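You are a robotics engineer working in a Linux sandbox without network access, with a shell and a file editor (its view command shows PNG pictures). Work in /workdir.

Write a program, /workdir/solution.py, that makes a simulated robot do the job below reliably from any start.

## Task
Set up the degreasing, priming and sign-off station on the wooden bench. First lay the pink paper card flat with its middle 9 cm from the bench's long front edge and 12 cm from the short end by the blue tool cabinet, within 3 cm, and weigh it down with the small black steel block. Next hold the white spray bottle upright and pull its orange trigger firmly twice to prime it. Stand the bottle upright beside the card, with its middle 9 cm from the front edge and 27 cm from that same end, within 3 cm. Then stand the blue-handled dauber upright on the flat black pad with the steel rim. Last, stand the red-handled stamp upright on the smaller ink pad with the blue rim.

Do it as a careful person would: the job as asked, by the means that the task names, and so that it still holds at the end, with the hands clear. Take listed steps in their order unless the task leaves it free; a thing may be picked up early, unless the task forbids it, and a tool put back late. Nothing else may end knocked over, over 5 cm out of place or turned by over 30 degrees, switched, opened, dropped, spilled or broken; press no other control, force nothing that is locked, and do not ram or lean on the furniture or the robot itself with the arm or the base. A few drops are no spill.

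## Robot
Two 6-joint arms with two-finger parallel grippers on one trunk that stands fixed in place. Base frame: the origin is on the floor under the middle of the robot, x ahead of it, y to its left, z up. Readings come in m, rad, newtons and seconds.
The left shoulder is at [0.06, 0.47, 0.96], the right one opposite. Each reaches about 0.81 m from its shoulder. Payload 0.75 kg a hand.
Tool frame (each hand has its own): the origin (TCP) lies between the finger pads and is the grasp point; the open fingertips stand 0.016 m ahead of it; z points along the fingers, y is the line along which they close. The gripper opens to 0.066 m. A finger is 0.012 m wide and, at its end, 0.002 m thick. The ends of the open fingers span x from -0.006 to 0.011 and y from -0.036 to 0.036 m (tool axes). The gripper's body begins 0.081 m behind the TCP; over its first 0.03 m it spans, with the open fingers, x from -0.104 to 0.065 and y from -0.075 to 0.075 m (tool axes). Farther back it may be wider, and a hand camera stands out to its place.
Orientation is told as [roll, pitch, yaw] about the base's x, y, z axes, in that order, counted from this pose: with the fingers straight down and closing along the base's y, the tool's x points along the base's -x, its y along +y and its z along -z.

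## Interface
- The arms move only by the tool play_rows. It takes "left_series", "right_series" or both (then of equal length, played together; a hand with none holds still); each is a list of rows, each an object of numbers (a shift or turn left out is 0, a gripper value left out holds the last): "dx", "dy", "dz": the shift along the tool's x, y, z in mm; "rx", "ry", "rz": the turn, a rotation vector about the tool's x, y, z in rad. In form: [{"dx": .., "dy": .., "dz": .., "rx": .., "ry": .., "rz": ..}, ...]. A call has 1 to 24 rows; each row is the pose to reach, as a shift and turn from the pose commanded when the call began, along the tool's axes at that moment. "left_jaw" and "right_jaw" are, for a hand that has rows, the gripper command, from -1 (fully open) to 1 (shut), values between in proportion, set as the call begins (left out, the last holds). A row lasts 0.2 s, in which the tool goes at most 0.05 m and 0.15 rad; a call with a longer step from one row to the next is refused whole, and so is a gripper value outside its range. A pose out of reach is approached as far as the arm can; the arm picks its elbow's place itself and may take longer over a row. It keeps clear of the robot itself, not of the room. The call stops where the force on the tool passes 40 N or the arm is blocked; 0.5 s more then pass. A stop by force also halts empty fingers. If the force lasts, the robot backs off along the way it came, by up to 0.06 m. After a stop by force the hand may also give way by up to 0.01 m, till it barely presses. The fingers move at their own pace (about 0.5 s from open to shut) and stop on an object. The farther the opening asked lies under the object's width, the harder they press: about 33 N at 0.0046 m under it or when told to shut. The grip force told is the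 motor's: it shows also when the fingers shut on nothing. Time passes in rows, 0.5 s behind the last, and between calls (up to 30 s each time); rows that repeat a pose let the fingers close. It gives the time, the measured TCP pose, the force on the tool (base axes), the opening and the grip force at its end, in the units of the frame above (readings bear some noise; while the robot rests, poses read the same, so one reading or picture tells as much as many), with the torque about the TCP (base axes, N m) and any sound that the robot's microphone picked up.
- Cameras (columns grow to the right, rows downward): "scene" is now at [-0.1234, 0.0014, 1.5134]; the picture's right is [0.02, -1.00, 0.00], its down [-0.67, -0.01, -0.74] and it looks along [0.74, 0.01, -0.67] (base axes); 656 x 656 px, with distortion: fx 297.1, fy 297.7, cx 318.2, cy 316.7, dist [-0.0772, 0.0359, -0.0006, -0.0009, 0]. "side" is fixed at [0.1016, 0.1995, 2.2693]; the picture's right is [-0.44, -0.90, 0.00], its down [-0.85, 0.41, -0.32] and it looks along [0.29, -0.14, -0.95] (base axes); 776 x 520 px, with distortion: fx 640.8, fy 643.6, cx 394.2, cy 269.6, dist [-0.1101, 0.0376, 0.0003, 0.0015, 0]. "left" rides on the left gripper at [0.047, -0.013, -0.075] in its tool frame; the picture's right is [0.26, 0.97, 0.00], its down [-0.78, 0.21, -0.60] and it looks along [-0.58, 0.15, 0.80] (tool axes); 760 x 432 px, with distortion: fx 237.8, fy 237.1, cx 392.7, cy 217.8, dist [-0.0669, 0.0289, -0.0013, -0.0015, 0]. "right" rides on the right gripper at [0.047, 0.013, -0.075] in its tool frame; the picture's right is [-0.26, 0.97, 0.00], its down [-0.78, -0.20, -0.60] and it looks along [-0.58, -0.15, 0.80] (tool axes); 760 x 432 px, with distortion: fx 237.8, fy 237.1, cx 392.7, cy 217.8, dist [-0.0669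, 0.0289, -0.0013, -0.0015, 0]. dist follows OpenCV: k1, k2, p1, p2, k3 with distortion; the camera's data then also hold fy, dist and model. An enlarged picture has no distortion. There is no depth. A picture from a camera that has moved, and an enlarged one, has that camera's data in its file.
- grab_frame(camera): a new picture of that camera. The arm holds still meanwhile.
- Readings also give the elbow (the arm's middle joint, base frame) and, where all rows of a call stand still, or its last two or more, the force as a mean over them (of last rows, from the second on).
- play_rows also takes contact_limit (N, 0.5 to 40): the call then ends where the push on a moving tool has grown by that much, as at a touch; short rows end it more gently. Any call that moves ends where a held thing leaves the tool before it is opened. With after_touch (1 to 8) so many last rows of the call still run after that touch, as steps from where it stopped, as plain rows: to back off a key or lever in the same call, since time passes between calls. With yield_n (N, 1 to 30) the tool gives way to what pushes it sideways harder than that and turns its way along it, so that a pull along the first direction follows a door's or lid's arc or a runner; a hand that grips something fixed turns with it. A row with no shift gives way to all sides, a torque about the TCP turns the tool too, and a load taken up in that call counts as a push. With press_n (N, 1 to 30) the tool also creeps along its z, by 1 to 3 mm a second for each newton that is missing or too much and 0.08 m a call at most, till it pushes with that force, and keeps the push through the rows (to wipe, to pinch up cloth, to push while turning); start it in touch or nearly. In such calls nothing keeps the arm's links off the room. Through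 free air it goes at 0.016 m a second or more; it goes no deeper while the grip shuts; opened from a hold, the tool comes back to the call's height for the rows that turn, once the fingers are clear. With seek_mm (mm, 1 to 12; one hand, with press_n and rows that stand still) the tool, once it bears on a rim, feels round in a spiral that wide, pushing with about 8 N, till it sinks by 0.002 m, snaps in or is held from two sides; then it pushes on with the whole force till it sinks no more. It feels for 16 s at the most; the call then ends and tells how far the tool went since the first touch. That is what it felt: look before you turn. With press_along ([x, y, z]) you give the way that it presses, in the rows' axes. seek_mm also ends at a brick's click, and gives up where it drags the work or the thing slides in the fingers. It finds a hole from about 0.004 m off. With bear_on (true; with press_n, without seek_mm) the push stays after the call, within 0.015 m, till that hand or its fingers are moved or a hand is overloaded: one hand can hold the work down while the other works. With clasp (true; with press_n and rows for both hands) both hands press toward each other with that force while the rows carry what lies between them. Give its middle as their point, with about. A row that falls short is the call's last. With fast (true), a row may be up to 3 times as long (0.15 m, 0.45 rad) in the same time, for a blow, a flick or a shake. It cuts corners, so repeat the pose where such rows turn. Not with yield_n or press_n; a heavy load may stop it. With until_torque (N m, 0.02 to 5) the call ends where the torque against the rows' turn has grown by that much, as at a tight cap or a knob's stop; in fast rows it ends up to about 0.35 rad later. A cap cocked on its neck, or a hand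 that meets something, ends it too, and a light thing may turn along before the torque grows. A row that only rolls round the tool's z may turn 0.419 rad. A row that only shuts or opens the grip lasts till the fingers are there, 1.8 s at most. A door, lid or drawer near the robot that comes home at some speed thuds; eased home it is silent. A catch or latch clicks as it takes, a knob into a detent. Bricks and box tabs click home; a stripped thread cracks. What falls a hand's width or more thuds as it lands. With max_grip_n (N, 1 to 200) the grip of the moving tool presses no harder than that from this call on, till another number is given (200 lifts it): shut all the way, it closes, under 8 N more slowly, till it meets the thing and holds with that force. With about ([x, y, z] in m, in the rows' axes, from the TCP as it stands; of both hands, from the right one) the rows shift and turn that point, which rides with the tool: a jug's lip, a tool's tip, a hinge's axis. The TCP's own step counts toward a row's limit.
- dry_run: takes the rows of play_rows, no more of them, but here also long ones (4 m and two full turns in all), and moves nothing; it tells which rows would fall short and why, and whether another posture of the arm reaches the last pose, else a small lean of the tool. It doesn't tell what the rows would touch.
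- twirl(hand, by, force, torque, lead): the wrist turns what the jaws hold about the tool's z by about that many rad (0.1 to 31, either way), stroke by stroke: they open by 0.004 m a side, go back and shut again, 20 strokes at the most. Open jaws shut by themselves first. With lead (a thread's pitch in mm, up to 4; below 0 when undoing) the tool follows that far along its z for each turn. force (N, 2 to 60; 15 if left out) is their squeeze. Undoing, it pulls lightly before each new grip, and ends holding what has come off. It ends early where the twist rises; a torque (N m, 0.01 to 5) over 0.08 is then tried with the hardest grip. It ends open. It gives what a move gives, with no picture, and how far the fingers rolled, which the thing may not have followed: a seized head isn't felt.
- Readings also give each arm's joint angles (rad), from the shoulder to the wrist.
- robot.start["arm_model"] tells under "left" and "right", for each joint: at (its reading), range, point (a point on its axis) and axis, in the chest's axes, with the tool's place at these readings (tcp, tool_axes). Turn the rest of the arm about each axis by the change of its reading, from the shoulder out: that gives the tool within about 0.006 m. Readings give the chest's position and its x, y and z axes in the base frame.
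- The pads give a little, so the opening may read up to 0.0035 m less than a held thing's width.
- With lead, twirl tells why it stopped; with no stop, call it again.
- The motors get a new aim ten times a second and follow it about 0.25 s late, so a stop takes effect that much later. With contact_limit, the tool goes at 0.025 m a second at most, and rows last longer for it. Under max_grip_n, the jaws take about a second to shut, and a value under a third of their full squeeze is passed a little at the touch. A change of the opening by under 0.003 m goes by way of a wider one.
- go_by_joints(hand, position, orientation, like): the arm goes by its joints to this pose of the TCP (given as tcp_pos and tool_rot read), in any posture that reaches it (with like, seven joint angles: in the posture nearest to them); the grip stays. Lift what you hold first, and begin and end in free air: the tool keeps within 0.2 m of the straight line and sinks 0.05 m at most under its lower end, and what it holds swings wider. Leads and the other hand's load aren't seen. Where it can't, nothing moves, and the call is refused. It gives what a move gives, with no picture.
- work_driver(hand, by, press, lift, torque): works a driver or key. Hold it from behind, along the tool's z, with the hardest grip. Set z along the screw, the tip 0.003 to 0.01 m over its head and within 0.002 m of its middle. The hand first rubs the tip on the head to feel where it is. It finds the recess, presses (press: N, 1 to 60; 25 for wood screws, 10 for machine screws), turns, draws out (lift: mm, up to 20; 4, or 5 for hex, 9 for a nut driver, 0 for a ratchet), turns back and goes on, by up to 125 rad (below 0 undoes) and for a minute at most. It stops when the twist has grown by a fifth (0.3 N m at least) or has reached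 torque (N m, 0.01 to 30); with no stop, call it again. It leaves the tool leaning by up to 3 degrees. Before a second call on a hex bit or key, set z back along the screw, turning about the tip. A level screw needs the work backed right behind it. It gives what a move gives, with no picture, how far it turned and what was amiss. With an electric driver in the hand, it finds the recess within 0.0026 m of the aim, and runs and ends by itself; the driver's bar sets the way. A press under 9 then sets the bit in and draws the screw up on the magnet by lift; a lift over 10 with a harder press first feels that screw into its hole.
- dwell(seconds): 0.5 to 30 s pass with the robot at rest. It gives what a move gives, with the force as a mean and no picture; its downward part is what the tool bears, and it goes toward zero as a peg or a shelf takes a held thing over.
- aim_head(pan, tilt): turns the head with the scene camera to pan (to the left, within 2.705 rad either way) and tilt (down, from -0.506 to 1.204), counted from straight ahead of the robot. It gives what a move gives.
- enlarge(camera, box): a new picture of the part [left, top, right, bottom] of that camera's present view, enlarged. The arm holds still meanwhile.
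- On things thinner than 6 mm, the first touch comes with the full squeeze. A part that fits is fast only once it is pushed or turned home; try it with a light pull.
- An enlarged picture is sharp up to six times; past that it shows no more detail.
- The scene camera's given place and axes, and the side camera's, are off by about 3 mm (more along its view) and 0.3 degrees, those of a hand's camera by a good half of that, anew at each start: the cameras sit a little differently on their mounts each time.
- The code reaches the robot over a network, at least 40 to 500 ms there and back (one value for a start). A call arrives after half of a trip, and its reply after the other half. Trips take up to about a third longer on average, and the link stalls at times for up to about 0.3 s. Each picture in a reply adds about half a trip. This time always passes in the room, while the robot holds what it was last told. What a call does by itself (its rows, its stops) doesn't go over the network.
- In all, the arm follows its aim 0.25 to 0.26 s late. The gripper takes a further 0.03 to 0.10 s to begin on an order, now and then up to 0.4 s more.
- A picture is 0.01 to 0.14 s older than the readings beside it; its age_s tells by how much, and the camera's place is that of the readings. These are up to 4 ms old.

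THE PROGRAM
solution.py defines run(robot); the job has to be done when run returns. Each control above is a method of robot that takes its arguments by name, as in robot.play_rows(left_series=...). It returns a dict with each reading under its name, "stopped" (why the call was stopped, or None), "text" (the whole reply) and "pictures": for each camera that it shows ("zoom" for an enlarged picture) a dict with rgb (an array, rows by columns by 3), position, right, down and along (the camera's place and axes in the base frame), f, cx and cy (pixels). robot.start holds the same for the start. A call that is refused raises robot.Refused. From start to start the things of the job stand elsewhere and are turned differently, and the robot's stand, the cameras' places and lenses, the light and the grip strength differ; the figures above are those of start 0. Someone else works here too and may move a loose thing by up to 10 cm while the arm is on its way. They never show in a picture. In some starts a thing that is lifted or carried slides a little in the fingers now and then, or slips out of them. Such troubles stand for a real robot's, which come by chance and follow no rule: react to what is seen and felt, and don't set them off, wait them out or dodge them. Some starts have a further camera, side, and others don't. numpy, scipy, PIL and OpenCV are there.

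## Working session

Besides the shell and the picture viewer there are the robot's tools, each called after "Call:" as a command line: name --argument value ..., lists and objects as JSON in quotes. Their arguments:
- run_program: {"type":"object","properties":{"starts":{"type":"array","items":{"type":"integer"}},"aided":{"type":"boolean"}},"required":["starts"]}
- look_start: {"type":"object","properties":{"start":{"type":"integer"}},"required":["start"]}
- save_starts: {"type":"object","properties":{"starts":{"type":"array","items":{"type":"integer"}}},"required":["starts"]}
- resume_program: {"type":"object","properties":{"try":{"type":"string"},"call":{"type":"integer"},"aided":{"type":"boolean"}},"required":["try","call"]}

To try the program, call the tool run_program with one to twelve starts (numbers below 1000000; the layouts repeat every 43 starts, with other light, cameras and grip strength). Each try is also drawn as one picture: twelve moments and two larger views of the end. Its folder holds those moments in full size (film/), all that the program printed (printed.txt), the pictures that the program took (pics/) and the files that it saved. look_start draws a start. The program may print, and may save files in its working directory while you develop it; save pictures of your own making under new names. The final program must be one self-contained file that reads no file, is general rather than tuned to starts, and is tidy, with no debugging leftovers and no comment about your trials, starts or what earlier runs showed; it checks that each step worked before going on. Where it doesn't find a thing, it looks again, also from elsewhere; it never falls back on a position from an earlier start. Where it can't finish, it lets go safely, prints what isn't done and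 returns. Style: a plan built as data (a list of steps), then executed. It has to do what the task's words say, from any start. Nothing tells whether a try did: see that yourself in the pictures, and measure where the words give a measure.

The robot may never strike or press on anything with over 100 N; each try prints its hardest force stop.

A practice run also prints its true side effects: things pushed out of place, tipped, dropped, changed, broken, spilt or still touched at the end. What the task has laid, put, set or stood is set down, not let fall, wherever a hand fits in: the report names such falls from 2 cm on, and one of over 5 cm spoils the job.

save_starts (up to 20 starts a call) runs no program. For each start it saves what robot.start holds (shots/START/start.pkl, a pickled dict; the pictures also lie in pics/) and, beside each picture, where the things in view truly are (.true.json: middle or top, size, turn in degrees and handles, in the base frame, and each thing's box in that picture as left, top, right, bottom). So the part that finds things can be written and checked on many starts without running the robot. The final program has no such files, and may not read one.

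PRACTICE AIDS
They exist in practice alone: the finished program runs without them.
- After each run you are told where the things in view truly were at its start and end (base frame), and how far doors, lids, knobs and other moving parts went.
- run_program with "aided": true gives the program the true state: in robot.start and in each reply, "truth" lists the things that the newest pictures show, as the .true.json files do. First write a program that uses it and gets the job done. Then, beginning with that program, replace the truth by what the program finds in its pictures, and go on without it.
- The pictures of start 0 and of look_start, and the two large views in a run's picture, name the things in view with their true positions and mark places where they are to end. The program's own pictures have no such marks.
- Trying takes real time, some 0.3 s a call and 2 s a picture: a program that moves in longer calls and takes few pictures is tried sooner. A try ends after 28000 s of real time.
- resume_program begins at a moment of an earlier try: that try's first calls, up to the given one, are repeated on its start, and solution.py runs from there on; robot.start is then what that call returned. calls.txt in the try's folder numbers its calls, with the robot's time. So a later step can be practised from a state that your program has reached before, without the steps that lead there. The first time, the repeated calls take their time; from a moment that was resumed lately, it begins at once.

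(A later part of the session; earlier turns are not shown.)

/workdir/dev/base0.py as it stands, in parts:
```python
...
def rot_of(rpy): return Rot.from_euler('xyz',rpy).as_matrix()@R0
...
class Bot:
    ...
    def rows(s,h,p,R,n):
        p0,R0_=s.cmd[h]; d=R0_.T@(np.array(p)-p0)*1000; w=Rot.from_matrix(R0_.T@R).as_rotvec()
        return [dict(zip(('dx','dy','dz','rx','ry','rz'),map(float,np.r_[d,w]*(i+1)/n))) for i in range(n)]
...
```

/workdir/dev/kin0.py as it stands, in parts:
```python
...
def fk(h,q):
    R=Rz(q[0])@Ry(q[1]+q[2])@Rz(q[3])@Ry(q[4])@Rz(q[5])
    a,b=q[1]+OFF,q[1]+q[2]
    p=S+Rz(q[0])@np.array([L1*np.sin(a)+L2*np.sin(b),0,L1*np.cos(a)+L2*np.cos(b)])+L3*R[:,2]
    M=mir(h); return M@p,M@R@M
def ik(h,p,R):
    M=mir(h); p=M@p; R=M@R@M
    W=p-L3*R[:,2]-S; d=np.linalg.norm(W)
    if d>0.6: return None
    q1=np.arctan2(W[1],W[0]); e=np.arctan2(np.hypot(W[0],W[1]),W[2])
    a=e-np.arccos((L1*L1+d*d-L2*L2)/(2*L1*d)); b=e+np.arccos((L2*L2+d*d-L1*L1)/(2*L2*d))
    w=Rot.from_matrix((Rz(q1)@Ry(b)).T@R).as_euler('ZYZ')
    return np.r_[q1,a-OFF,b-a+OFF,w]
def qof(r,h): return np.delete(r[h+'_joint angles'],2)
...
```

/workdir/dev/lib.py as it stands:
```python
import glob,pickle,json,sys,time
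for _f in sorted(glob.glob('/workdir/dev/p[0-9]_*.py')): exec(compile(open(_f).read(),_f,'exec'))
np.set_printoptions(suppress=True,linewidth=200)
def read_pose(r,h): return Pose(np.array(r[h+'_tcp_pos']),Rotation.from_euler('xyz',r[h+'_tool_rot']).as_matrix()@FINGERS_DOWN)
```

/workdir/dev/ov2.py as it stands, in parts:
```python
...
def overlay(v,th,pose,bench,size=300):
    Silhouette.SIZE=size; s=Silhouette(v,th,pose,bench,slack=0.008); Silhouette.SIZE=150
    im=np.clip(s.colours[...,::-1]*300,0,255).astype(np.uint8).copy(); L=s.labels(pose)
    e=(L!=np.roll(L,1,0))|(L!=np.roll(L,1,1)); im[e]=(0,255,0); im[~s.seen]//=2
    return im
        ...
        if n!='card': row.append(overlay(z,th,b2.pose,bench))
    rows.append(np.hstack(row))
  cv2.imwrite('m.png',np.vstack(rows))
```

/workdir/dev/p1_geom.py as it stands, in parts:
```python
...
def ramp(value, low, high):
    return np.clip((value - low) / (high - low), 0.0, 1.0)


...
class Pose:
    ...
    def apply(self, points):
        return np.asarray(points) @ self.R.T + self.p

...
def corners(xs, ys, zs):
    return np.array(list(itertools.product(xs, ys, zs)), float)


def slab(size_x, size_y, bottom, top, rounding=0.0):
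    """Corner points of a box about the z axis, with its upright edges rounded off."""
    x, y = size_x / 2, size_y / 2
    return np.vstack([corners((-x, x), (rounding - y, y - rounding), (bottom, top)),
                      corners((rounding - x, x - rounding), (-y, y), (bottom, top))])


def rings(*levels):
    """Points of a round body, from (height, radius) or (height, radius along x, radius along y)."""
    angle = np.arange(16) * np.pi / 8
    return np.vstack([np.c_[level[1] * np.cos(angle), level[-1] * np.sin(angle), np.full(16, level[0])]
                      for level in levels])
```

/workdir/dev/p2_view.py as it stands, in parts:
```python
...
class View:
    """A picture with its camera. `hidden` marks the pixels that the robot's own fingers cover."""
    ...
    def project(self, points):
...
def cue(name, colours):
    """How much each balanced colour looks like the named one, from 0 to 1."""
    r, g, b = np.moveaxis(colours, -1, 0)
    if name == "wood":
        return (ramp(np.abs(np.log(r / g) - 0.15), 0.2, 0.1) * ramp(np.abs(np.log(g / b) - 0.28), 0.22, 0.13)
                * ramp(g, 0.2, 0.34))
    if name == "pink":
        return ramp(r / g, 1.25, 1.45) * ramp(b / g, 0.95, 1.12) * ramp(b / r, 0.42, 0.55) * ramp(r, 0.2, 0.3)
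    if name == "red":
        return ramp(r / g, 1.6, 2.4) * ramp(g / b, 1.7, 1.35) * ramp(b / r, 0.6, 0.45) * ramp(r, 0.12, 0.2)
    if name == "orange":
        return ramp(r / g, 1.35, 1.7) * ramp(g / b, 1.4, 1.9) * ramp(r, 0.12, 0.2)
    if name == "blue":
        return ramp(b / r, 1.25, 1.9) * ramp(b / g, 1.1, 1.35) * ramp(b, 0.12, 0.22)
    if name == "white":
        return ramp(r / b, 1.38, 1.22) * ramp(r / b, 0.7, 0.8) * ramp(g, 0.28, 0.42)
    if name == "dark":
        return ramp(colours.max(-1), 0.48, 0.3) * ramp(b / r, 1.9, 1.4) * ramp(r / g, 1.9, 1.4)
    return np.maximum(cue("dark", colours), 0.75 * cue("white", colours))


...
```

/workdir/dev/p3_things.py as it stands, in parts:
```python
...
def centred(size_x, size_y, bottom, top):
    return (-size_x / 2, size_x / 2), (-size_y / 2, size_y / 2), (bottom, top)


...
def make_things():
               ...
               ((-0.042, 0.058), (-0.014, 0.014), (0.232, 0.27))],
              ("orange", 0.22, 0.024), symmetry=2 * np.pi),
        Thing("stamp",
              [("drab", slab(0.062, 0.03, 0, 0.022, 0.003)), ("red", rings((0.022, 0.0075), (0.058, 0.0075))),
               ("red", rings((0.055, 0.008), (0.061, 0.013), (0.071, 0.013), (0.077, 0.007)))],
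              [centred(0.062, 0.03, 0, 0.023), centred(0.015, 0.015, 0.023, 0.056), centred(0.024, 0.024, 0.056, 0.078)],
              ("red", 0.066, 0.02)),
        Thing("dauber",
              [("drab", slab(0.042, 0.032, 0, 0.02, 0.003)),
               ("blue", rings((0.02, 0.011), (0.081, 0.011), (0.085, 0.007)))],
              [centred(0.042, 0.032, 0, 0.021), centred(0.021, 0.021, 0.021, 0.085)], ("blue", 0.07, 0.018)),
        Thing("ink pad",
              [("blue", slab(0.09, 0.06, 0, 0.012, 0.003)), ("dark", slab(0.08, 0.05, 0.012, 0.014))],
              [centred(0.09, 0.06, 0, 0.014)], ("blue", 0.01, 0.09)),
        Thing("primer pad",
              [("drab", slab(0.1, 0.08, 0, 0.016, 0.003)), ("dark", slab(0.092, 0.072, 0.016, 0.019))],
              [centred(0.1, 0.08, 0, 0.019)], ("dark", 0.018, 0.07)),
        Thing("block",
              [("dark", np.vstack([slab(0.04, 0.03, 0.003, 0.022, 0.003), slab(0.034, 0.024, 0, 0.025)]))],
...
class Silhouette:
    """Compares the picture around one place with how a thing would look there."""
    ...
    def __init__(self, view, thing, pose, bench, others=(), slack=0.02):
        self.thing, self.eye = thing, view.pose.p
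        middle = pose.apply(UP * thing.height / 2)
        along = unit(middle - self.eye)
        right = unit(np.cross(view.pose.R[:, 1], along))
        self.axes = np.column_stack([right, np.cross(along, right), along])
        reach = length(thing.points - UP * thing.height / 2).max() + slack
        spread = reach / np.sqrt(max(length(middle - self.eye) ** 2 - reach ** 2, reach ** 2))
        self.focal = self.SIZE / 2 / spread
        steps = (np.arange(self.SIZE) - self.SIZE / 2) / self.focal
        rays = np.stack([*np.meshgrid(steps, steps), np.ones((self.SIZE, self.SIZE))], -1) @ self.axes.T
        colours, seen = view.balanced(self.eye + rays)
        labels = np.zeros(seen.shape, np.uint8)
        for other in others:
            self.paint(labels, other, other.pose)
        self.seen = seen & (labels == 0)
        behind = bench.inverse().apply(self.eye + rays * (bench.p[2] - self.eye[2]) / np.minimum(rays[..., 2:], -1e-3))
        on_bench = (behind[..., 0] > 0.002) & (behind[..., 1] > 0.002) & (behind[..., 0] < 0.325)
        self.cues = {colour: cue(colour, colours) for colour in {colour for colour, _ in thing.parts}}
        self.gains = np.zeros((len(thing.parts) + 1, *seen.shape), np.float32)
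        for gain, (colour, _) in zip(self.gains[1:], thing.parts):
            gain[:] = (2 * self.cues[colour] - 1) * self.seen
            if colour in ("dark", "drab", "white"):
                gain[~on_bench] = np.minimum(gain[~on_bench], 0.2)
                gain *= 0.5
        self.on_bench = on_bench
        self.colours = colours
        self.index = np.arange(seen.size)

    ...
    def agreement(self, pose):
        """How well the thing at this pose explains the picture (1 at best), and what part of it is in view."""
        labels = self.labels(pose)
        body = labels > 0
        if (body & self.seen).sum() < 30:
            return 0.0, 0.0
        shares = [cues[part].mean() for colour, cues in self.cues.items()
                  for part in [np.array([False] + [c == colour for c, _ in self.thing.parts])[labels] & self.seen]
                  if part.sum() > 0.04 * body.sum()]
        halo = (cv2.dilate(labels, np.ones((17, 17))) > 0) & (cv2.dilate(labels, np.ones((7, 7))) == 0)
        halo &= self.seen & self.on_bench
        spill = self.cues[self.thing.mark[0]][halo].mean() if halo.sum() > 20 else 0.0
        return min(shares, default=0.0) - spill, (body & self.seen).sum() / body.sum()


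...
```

View /workdir/m.png

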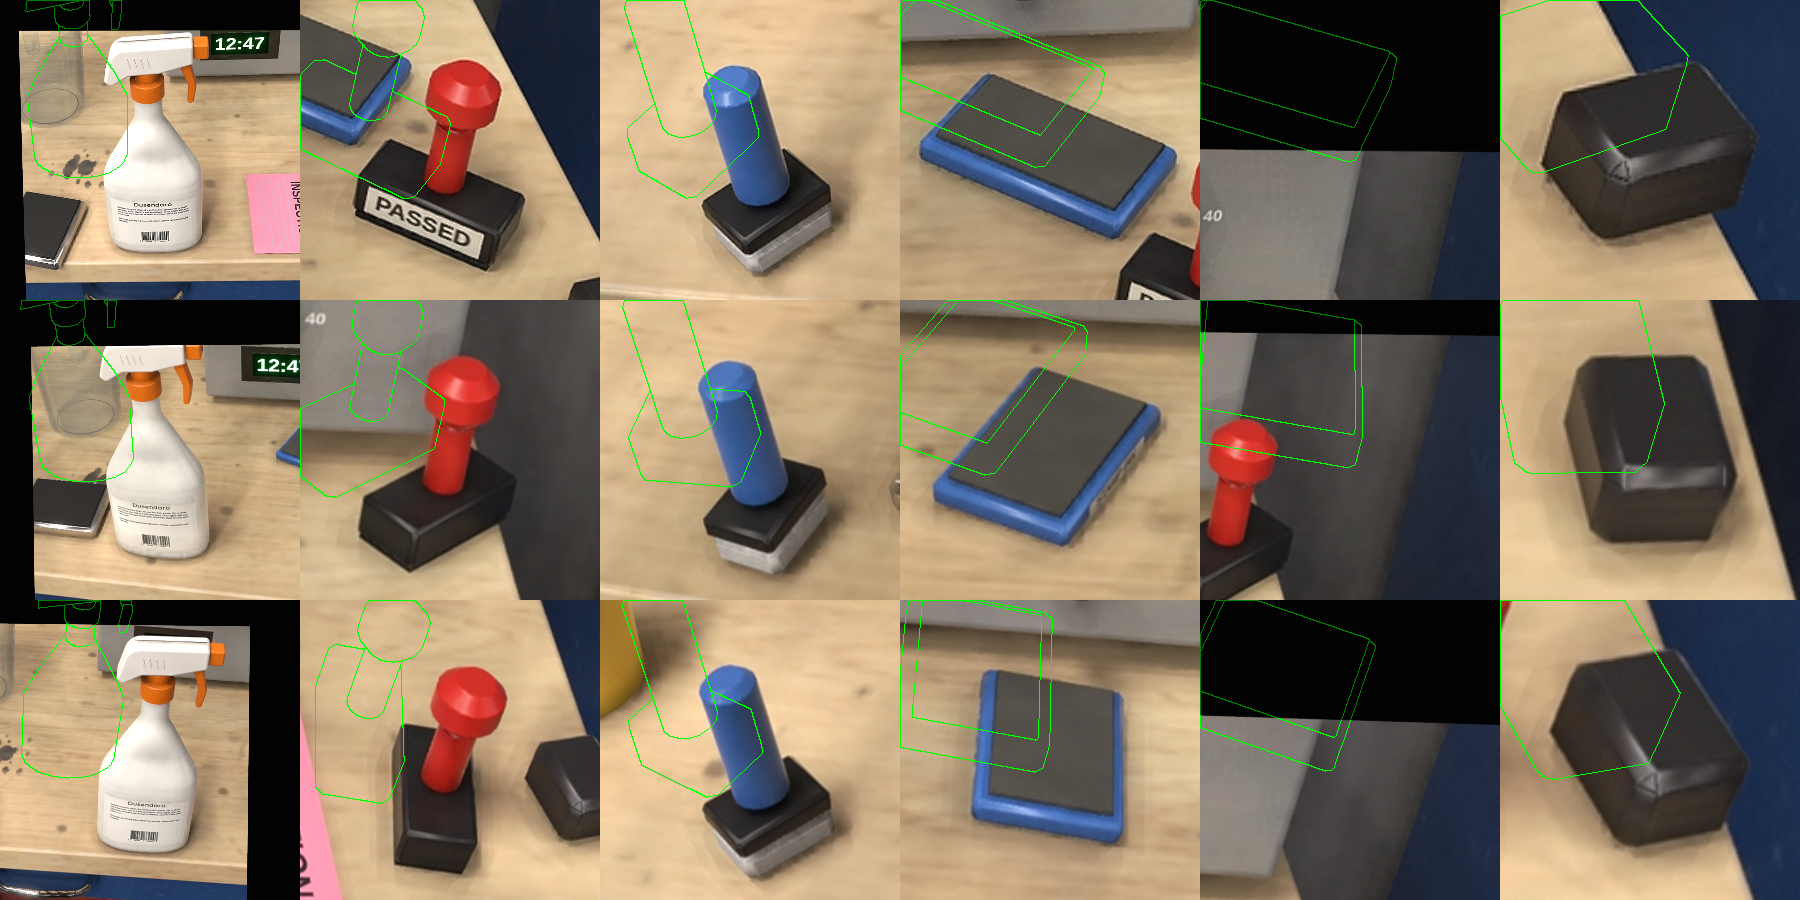

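```bash
cd /workdir; python3 - <<'E'
import re
f='dev/p3_things.py'; s=open(f).read()
s=s.replace('''[("drab", slab(0.042, 0.032, 0, 0.02, 0.003)),
               ("blue", rings((0.02, 0.011), (0.081, 0.011), (0.085, 0.007)))],
              [centred(0.042, 0.032, 0, 0.021), centred(0.021, 0.021, 0.021, 0.085)]''','''[("drab", slab(0.038, 0.028, 0, 0.012, 0.002)), ("dark", slab(0.042, 0.032, 0.012, 0.022, 0.002)),
               ("blue", rings((0.022, 0.011), (0.082, 0.011), (0.085, 0.008)))],
              [centred(0.042, 0.032, 0, 0.022), centred(0.021, 0.021, 0.022, 0.085)]''')
s=s.replace("gain[~on_bench] = np.minimum(gain[~on_bench], 0.2)","gain[~on_bench] = np.minimum(gain[~on_bench], 0.0)")
s=s.replace('''        return min(shares, default=0.0) - spill, (body & self.seen).sum() / body.sum()''','''        telling = self.seen & self.on_bench if self.thing.mark[0] == "dark" else self.seen
        return min(shares, default=0.0) - spill, (body & telling).sum() / body.sum()''')
open(f,'w').write(s)
f='dev/p2_view.py'; s=open(f).read()
s=s.replace('''return np.maximum(cue("dark", colours), 0.75 * cue("white", colours))''','''return np.maximum(cue("dark", colours), ramp(r / b, 1.42, 1.28) * ramp(r / b, 0.6, 0.75))''')
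open(f,'w').write(s)
f='dev/ov2.py'; s=open(f).read()
s=s.replace("slack=0.008); Silhouette.SIZE=150","slack=0.008); s.SIZE=size; Silhouette.SIZE=150")
s=s.replace("    rows.append(np.hstack(row))","    rows.append(np.hstack(row)); print([z.wood for z in Z])")
open(f,'w').write(s)
E
python3 dev/ov2.py | grep -v -e ^card -e ^block
```

```text
bottle [0.86, 0.85, 0.86, 0.86] 0.85 1.0 [3.3 0.9] [2.1 1.4] 0.0 1.87
stamp [0.88, 0.88] 0.92 1.0 [ 3.7 -4.5] [ 2.9 -5. ] -0.9 0.3
dauber [0.74, -0.05, 0.0, 0.73] 0.75 1.0 [7.4 1. ] [7.8 0.2] 4.0 0.62
ink pad [0.24, 0.66, 0.0, 0.0] 0.68 1.0 [ 5.5 -4.6] [ 3.3 -5.5] -0.3 0.59
primer pad [0.68, 0.41, 0.84, -0.01] 0.71 0.92 [ 5.8 -2.6] [ 5.4 -3.5] -0.1 0.64
[array([162., 138., 108.], dtype=float32), array([160., 136., 106.], dtype=float32), array([159., 136., 105.], dtype=float32), array([172., 147., 114.], dtype=float32)]
bottle [0.79, 0.79, 0.78, 0.79] 0.91 0.92 [3.7 4.9] [3.  4.9] 7.6 1.77
stamp [0.83, 0.83, 0.83] 0.92 1.0 [ 4.8 -5.6] [ 4.3 -5.6] -4.5 0.5
dauber [0.69, 0.68, -0.09, -0.14] 0.81 1.0 [6.7 6.3] [5.  4.4] 10.9 0.83
ink pad [0.4] 0.6 1.0 [ 4.7 -0.7] [ 3.5 -2.4] 0.3 0.16
primer pad [0.78, 0.47, 0.9, 0.31] 0.78 0.95 [13.7 -1.2] [12.9 -2. ] -1.1 0.47
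[array([159., 135., 112.], dtype=float32), array([174., 147., 109.], dtype=float32), array([177., 150., 112.], dtype=float32), array([183., 155., 116.], dtype=float32)]
bottle [0.86, 0.85, 0.86, 0.84] 0.86 1.0 [5.6 0.9] [4.4 0.4] 2.1 1.74
stamp [0.79, 0.79] 0.86 1.0 [ 5.2 -3.4] [ 6.  -4.2] -1.8 0.28
dauber [0.54, -0.17, 0.54, -0.22] 0.69 1.0 [13.1  1.3] [11.2  0.4] -5.7 0.92
ink pad [0.06, 0.99, 0.47, 0.0] 0.7 1.0 [ 9.3 -5.2] [ 8.6 -5.2] -0.9 0.55
primer pad [0.74, 0.91, 0.25, 0.12] 0.82 0.88 [10.3 -4.6] [ 9.1 -5.1] -0.5 0.79
[array([163., 131., 105.], dtype=float32), array([168., 136.,  96.], dtype=float32), array([184., 150., 107.], dtype=float32), array([185., 150., 106.], dtype=float32)]
```

View /workdir/m.png

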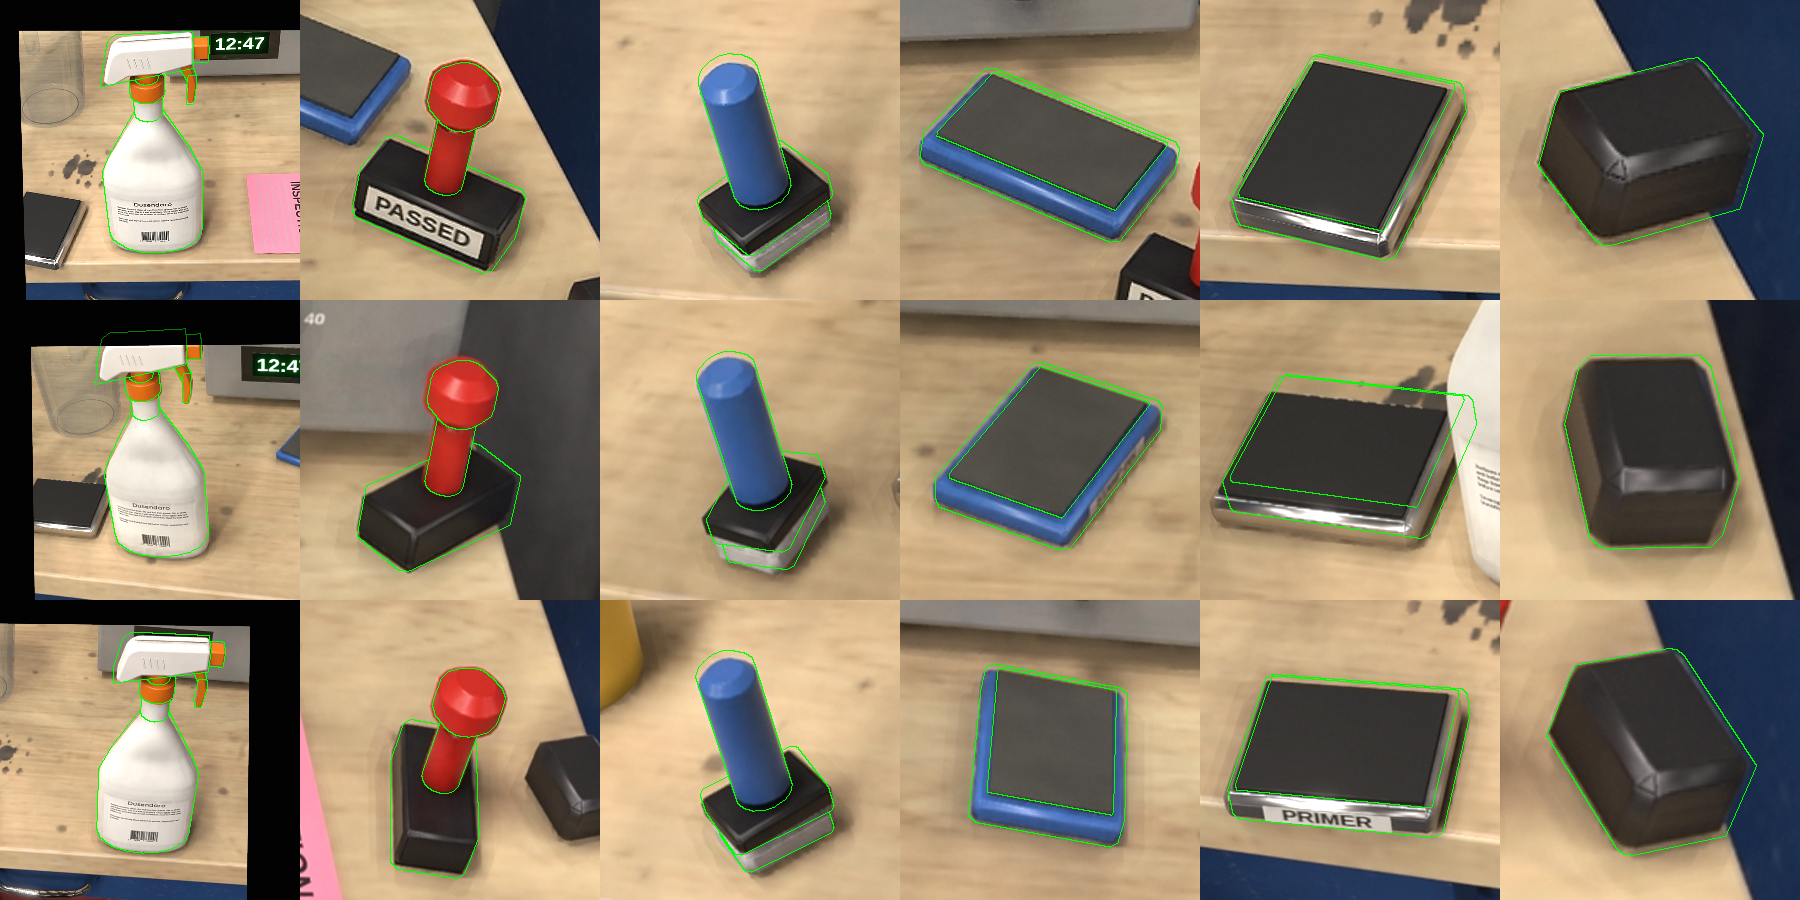

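```bash
cd /workdir; cat > dev/lag.py <<'E'
exec(open('dev/base0.py').read()); exec(open('dev/kin0.py').read())
np.set_printoptions(suppress=True,linewidth=200)
for s in (1,2):
    st,log=pickle.load(open(f'runs/006_start{s}/log.pkl','rb'))
    prev={h:qof(st,h) for h in('left','right')}
    for n,k,r,c in log:
        if n!='play_rows': continue
        for h in('left','right'):
            if h+'_series' in k:
                qc=ik(h,*c[h]); q=ik(h,np.array(r[h+'_tcp_pos']),rot_of(r[h+'_tool_rot']))
                print(h[0],((qc-prev[h])*1000).round().astype(int),((qc-q)*1000).round().astype(int),r[h+'_force']); prev[h]=qc
E
python3 dev/lag.py | head -40
```

```text
l [-301 -541  439    0   94 -300] [ 1 -6  3 -5  5  3] [8.9, 1.1, 7.2]
r [-1376  -598   549     2    39 -1374] [ 17   8 -19 -12   4  15] [-7.1, 3.7, -9.0]
r [ 871  245  153    0 -747  512] [  8  12   4 -11  -5   5] [0.4, 0.7, 7.2]
r [ -45  178  -10    0 -168    0] [  0  12  -9 -12  -8   5] [-10.0, -3.0, -3.3]
r [   5  -30  195  429 -549 -575] [  7 -20   7 -14 -15   7] [14.0, 3.9, 1.2]
r [  56    6 -118 -267  340 1306] [  8 -14 -11 -22   5  18] [-1.0, -0.9, -8.1]
r [ -16 -258  -61 -162  301 2061] [  6 -12 -16 -14   9  12] [1.3, -0.5, -8.4]
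r [  26  351  -45    0 -393   87] [  8  18 -16 -18  -5  12] [-10.5, -4.5, -2.2]
r [-168  131  -49  625 -104 -892] [ -1   8 -11  -5 -10  -2] [-13.7, -3.4, -0.9]
r [  0  12  20  29 -26 -35] [ 2  8  5 -4 -8 -2] [3.5, -0.4, 6.0]
r [   58  -284    98  -392    91 -2847] [  8 -22   5 -22   1  12] [14.4, 3.5, 1.6]
r [   39  -189    65  -262    61 -1898] [  9 -16   2 -20   1  11] [12.1, 3.7, 5.0]
r [  194   436   -53 -1096  -252  1272] [  4   8  -2 -33  -4  23] [-12.1, -6.8, -0.5]
r [-194 -436   53 1096  252 1521] [  7 -17   2 -22   4  22] [11.4, 5.3, 2.4]
l [ 688  492   22    0 -863  303] [ 0 11  5 12 -9 -5] [0.4, -0.6, 5.1]
l [   0 -163   15    0 -113 2793] [ -2 -14  -1   4   0   7] [12.4, -5.9, 5.8]
l [ -34  109  275    0 -558    0] [ -3  16   9  11 -17  -8] [0.2, -0.3, 5.4]
l [  -79     6  -103  1366   396 -1645] [ -5  13 -10  22  12 -12] [-11.8, 1.1, -2.9]
l [ 115  126  -24  340   24 -133] [ 2 13 -9 20 14 -7] [-10.5, 3.2, -0.9]
l [    0     0     0     0     0 -2967] [-1  7 -4  6  8 -3] [-5.6, 2.5, -0.1]
l [-1172  -758   832     0   -88 -1170] [ 25 -11   4 -15  -1  22] [8.5, 2.1, 10.3]
r [-1564  -900   977     0   -92 -1564] [  5   5 -13 -18 -10   2] [-6.4, 4.0, -10.5]
r [1213  497 -109    0 -737  512] [ 11   5   2  -9 -10  13] [-11.2, -9.1, -6.9]
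r [ -70  148  -16    0 -132    0] [ -1   9  -7 -10  -4   5] [-13.2, -8.2, -4.4]
r [ -21  -11  174  369 -557 -501] [  1  -4  12 -15 -14  10] [7.8, 5.7, 4.8]
r [  60   25 -144 -222  353 1259] [  9  13 -18 -18   7  17] [-12.2, -11.0, -6.2]
r [  32 -267   17 -146  234 2034] [  7 -16   4 -10   2   9] [10.5, 7.3, 3.2]
r [ -50  338 -118    0 -308   87] [ -3  11 -11  -6  -8   0] [-12.7, -9.5, -4.6]
r [-164  106  -44  540 -109 -780] [ -4  14 -15   5  -9 -10] [-15.6, -8.4, -2.6]
r [  0   9  21  21 -26 -26] [ 0 13  3 -9 -8  5] [3.5, 0.8, 7.1]
r [   86  -274   151  -337    45 -2920] [  9 -19   4 -17  -1   2] [15.6, 9.5, 1.6]
r [   57  -183   100  -224    30 -1946] [  8 -16   3 -17   2   5] [11.9, 7.0, 3.8]
r [ 101  413 -125 -947 -217 1092] [  3  20 -14 -25  -7  13] [-11.6, -10.6, -1.0]
r [-101 -413  125  947  217 1700] [  3 -18   4 -10   5  16] [12.8, 9.1, 3.1]
l [ 303  397  123    0 -870  303] [  8   4   4 -20  -6  10] [0.6, 1.0, 6.8]
l [   0 -164    0    0  -97 2793] [ 11 -11  -3 -20  -5  22] [12.2, 1.2, 7.4]
l [   0  118  277    0 -570    0] [  2   9   2 -19  -7   9] [1.8, 0.6, 6.8]
l [ -129  -100    -4  1353   470 -1657] [  5 -15  -8  -4  -3  -4] [6.4, -1.8, -3.5]
l [ 142   84   43  327   34 -132] [ 14  15   6  11  -4 -14] [2.9, -1.1, 5.8]
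l [    0     0     0     0     0 -2967] [  6   5  -2  -7 -10  -4] [1.2, 2.8, 3.0]
```

```bash
cd /workdir; cat > dev/lag2.py <<'E'
exec(open('dev/base0.py').read()); exec(open('dev/kin0.py').read())
np.set_printoptions(suppress=True,linewidth=200)
def jac(h,q):
    p,R=fk(h,q); J=[]
    for i in range(6):
        d=np.zeros(6); d[i]=1e-5; p2,R2=fk(h,q+d); J.append(np.r_[p2-p,Rot.from_matrix(R2@R.T).as_rotvec()]/1e-5)
    return np.array(J).T
from scipy.optimize import least_squares
for s in (1,2,3):
  st,log=pickle.load(open(f'runs/006_start{s}/log.pkl','rb'))
  for h in('right',):
    D=[]
    for n,k,r,c in log:
        if n=='play_rows' and h+'_series' in k:
            q=ik(h,np.array(r[h+'_tcp_pos']),rot_of(r[h+'_tool_rot']))
            D.append((c[h],q,jac(h,q).T@np.r_[r[h+'_force'],r[h+'_moment']]))
    def dq(x):
        R=Rot.from_rotvec(x[:3]).as_matrix()
        return np.array([ik(h,R@(c[0]-[.3,-.2,1.1])+[.3,-.2,1.1]+x[3:6],R@c[1])-q for c,q,t in D])
    tau=np.array([t for c,q,t in D])
    o=least_squares(lambda x:(dq(x)-tau*x[6:]).ravel(),np.zeros(12))
    print('T',(o.x[:6]*1000).round(1),'1/kp',(o.x[6:]*1000).round(1),'res',(o.fun.reshape(-1,6).std(0)*1000).round(1))
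    if s==1: print(np.c_[dq(o.x)*1000,tau].round(2))
E
python3 dev/lag2.py
```

```text
T [ 9.7  5.9 -1.1  0.1 -0.6  1.7] 1/kp [-2.2 -3.8 -2.2 -9.9 -0.9 78.2] res [ 2.9 13.3  4.7  6.3  6.6  5.2]
[[  6.38  13.93 -18.62  -6.46   6.68   7.39  -0.12   0.53   3.75  -0.17   1.97   0.08]
 [  0.26  12.44   3.72   2.88  -3.05  -3.41   0.19  -2.07  -2.47   0.2   -0.3    0.03]
 [ -5.01  12.17  -7.96   1.51  -6.61  -2.34   0.12   1.08   4.19  -0.1    2.53  -0.05]
 [  3.04 -20.1    8.29   6.04 -10.5   -4.99  -0.64   0.44  -3.95   0.08  -1.93  -0.1 ]
 [  2.95 -14.48 -10.67  -5.78   7.76   9.73  -0.26   2.89   3.07  -0.2    0.59   0.07]
 [ -3.87 -11.42 -16.6    1.5   11.32   2.71  -0.32   2.64   2.78  -0.1    0.25   0.04]
 [  3.39  17.54 -14.85  -0.92  -3.53   2.3   -0.1    0.6    3.96  -0.01   2.44   0.02]
 [ -4.22   8.93  -9.33   9.99  -5.77  -8.92   1.05   0.11   4.17  -0.49   2.63  -0.08]
 [ -0.54   8.95   6.9   11.19  -4.04  -9.17  -0.58  -2.51  -2.95   0.31  -0.76  -0.02]
 [  1.94 -21.45   6.02  -4.2    4.4    2.14  -0.86   0.37  -4.14   0.14  -2.84   0.06]
 [  0.71 -15.24   1.87  -0.67   3.67  -1.35  -0.13  -0.35  -4.41  -0.03  -2.61   0.01]
 [  1.17   6.24  -1.37 -15.37  -8.43  13.69  -1.36  -0.38   3.68   0.62   1.88   0.11]
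 [ -0.89 -16.42   1.98  -2.55   6.57  10.25   0.61   0.34  -3.55   0.18  -2.51  -0.04]]
T [ 6.6  6.6 -0.3 -0.3 -0.4  1.5] 1/kp [ -3.3   0.9  -1.7  -8.8  -1.  -20.9] res [ 3.6 13.4  5.2  6.8  6.   6.2]
T [ 4.9  1.7 -0.8 -0.2 -0.5  1.5] 1/kp [ -2.   -3.3  -2.5 -11.6  -1.3 -37.8] res [ 3.3 13.1  5.   5.   6.7  7.4]
```

```bash
cd /workdir; cat > dev/ov3.py <<'E'
exec(open('/workdir/dev/lib.py').read())
SEC=[(0.016,-0.005,0.011,0.003),(-0.037,-0.016,0.036,0.025),(-0.075,-0.024,0.034,0.024)]
def hulls(gap):
    return [np.vstack([corners((a,b),(s*gap/2,s*(gap/2+t)),(z,)) for z,a,b,t in SEC]) for s in(1,-1)]
st,log=pickle.load(open('runs/005_start0/log.pkl','rb'))
items=[]
for n,k,r,c in log:
    if n=='play_rows': last=r
    if n=='enlarge' or (n=='grab_frame' and k['camera']=='right'): items.append((list(r['pictures'].values())[0],last))
def draw(pic,last,extra):
    v=View(pic); T=read_pose(last,'right'); im=np.clip((v.rgb[...,::-1]/255.)**.6*255,0,255).astype(np.uint8).copy()
    H=hulls(last['right_finger_gap'])
    if extra: H+=[corners((-.03,.036),(-.078,.078),(-.07,-.105)),corners((-.112,-.06),(-.022,.022),(-.095,-.145)),corners((.035,.065),(-.012,.028),(-.07,-.10))]
    for h in H:
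        cv2.polylines(im,[cv2.convexHull(v.project(T.apply(h)).astype(np.int32))],True,(0,255,0),1)
    return im
a=[cv2.resize(draw(*items[i],True),(506,506)) for i in(3,5,17)]
b=[draw(*items[i],False) for i in(8,12)]
cv2.imwrite('m.png',np.vstack([np.hstack(a),np.hstack(b)[:,:1518]]))
E
python3 dev/ov3.py
```

```text
(no output)
```

View /workdir/m.png

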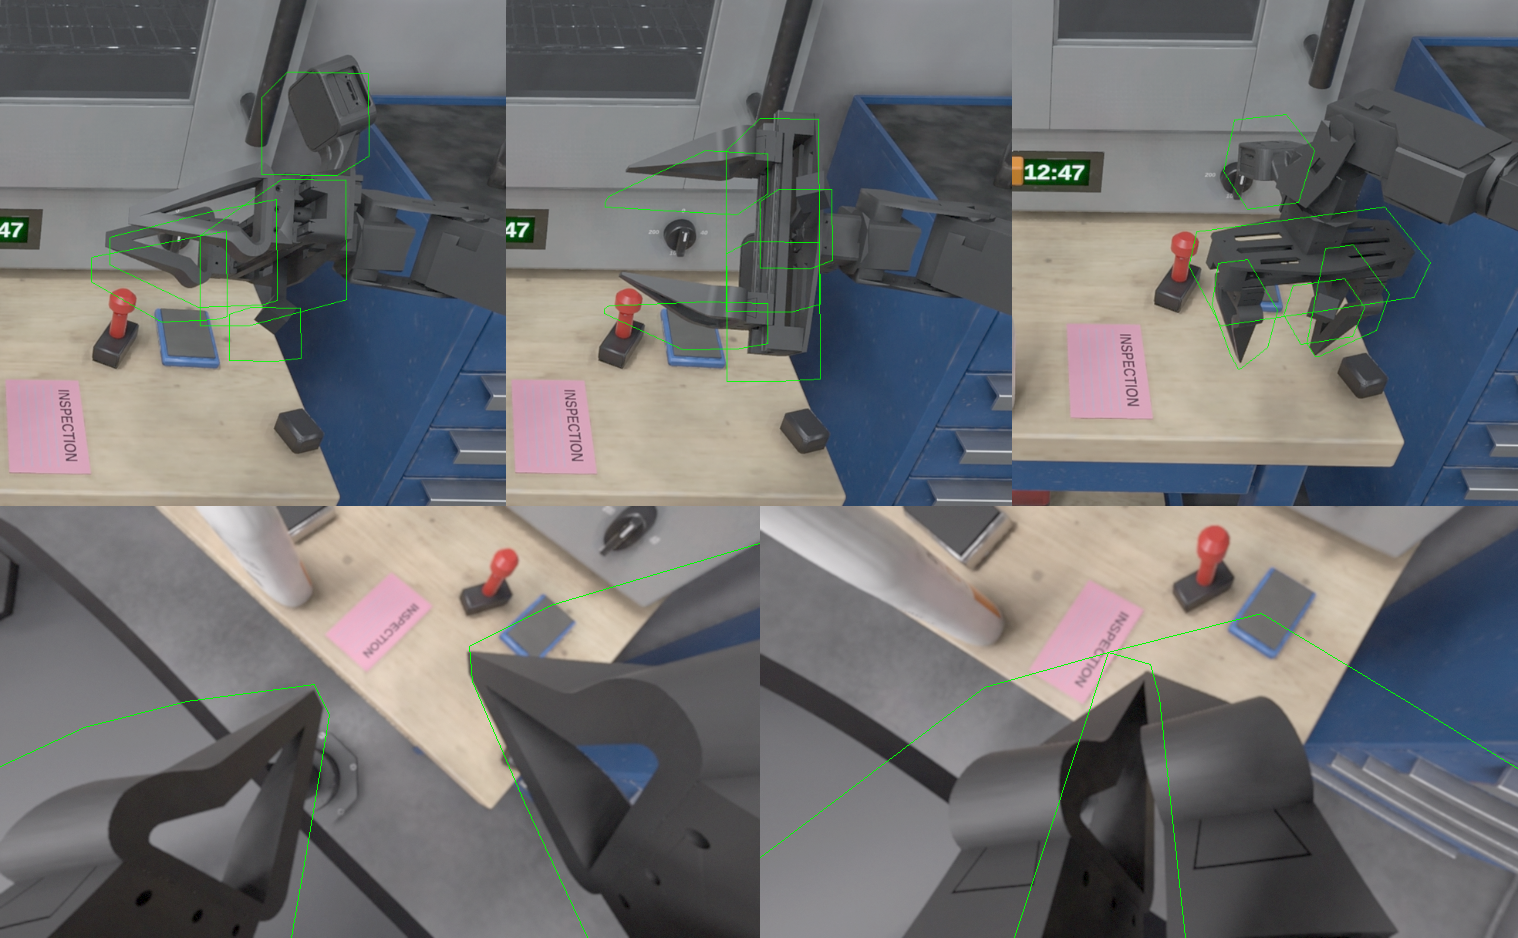

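```bash
cd /workdir; ls; ls dev runs; wc -l dev/p*.py; cat dev/build.sh dev/lib.py
```

```text
dev
m.png
m_scene.png
m_side.png
pics
runs
shots
solution.py
start0
tab.py
tab2.py
dev:
base0.py
build.sh
err1.py
kin0.py
lag.py
lag2.py
lib.py
m1.py
mont.py
ov1.py
ov2.py
ov3.py
p0_head.py
p1_geom.py
p2_view.py
p3_things.py
p4_arm.py
reg1.py
reg2.py
regs.pkl

runs:
004_start0
005_start0
006_start1
006_start2
006_start3
   33 dev/p0_head.py
   81 dev/p1_geom.py
  215 dev/p2_view.py
  231 dev/p3_things.py
  234 dev/p4_arm.py
  794 total
#!/bin/bash
# usage: build.sh [extra files appended after the parts]
cd /workdir; cat dev/p[0-9]_*.py "$@" > solution.py; python3 -c "import ast;ast.parse(open('solution.py').read())"
import glob,pickle,json,sys,time
for _f in sorted(glob.glob('/workdir/dev/p[0-9]_*.py')): exec(compile(open(_f).read(),_f,'exec'))
np.set_printoptions(suppress=True,linewidth=200)
def read_pose(r,h): return Pose(np.array(r[h+'_tcp_pos']),Rotation.from_euler('xyz',r[h+'_tool_rot']).as_matrix()@FINGERS_DOWN)
```

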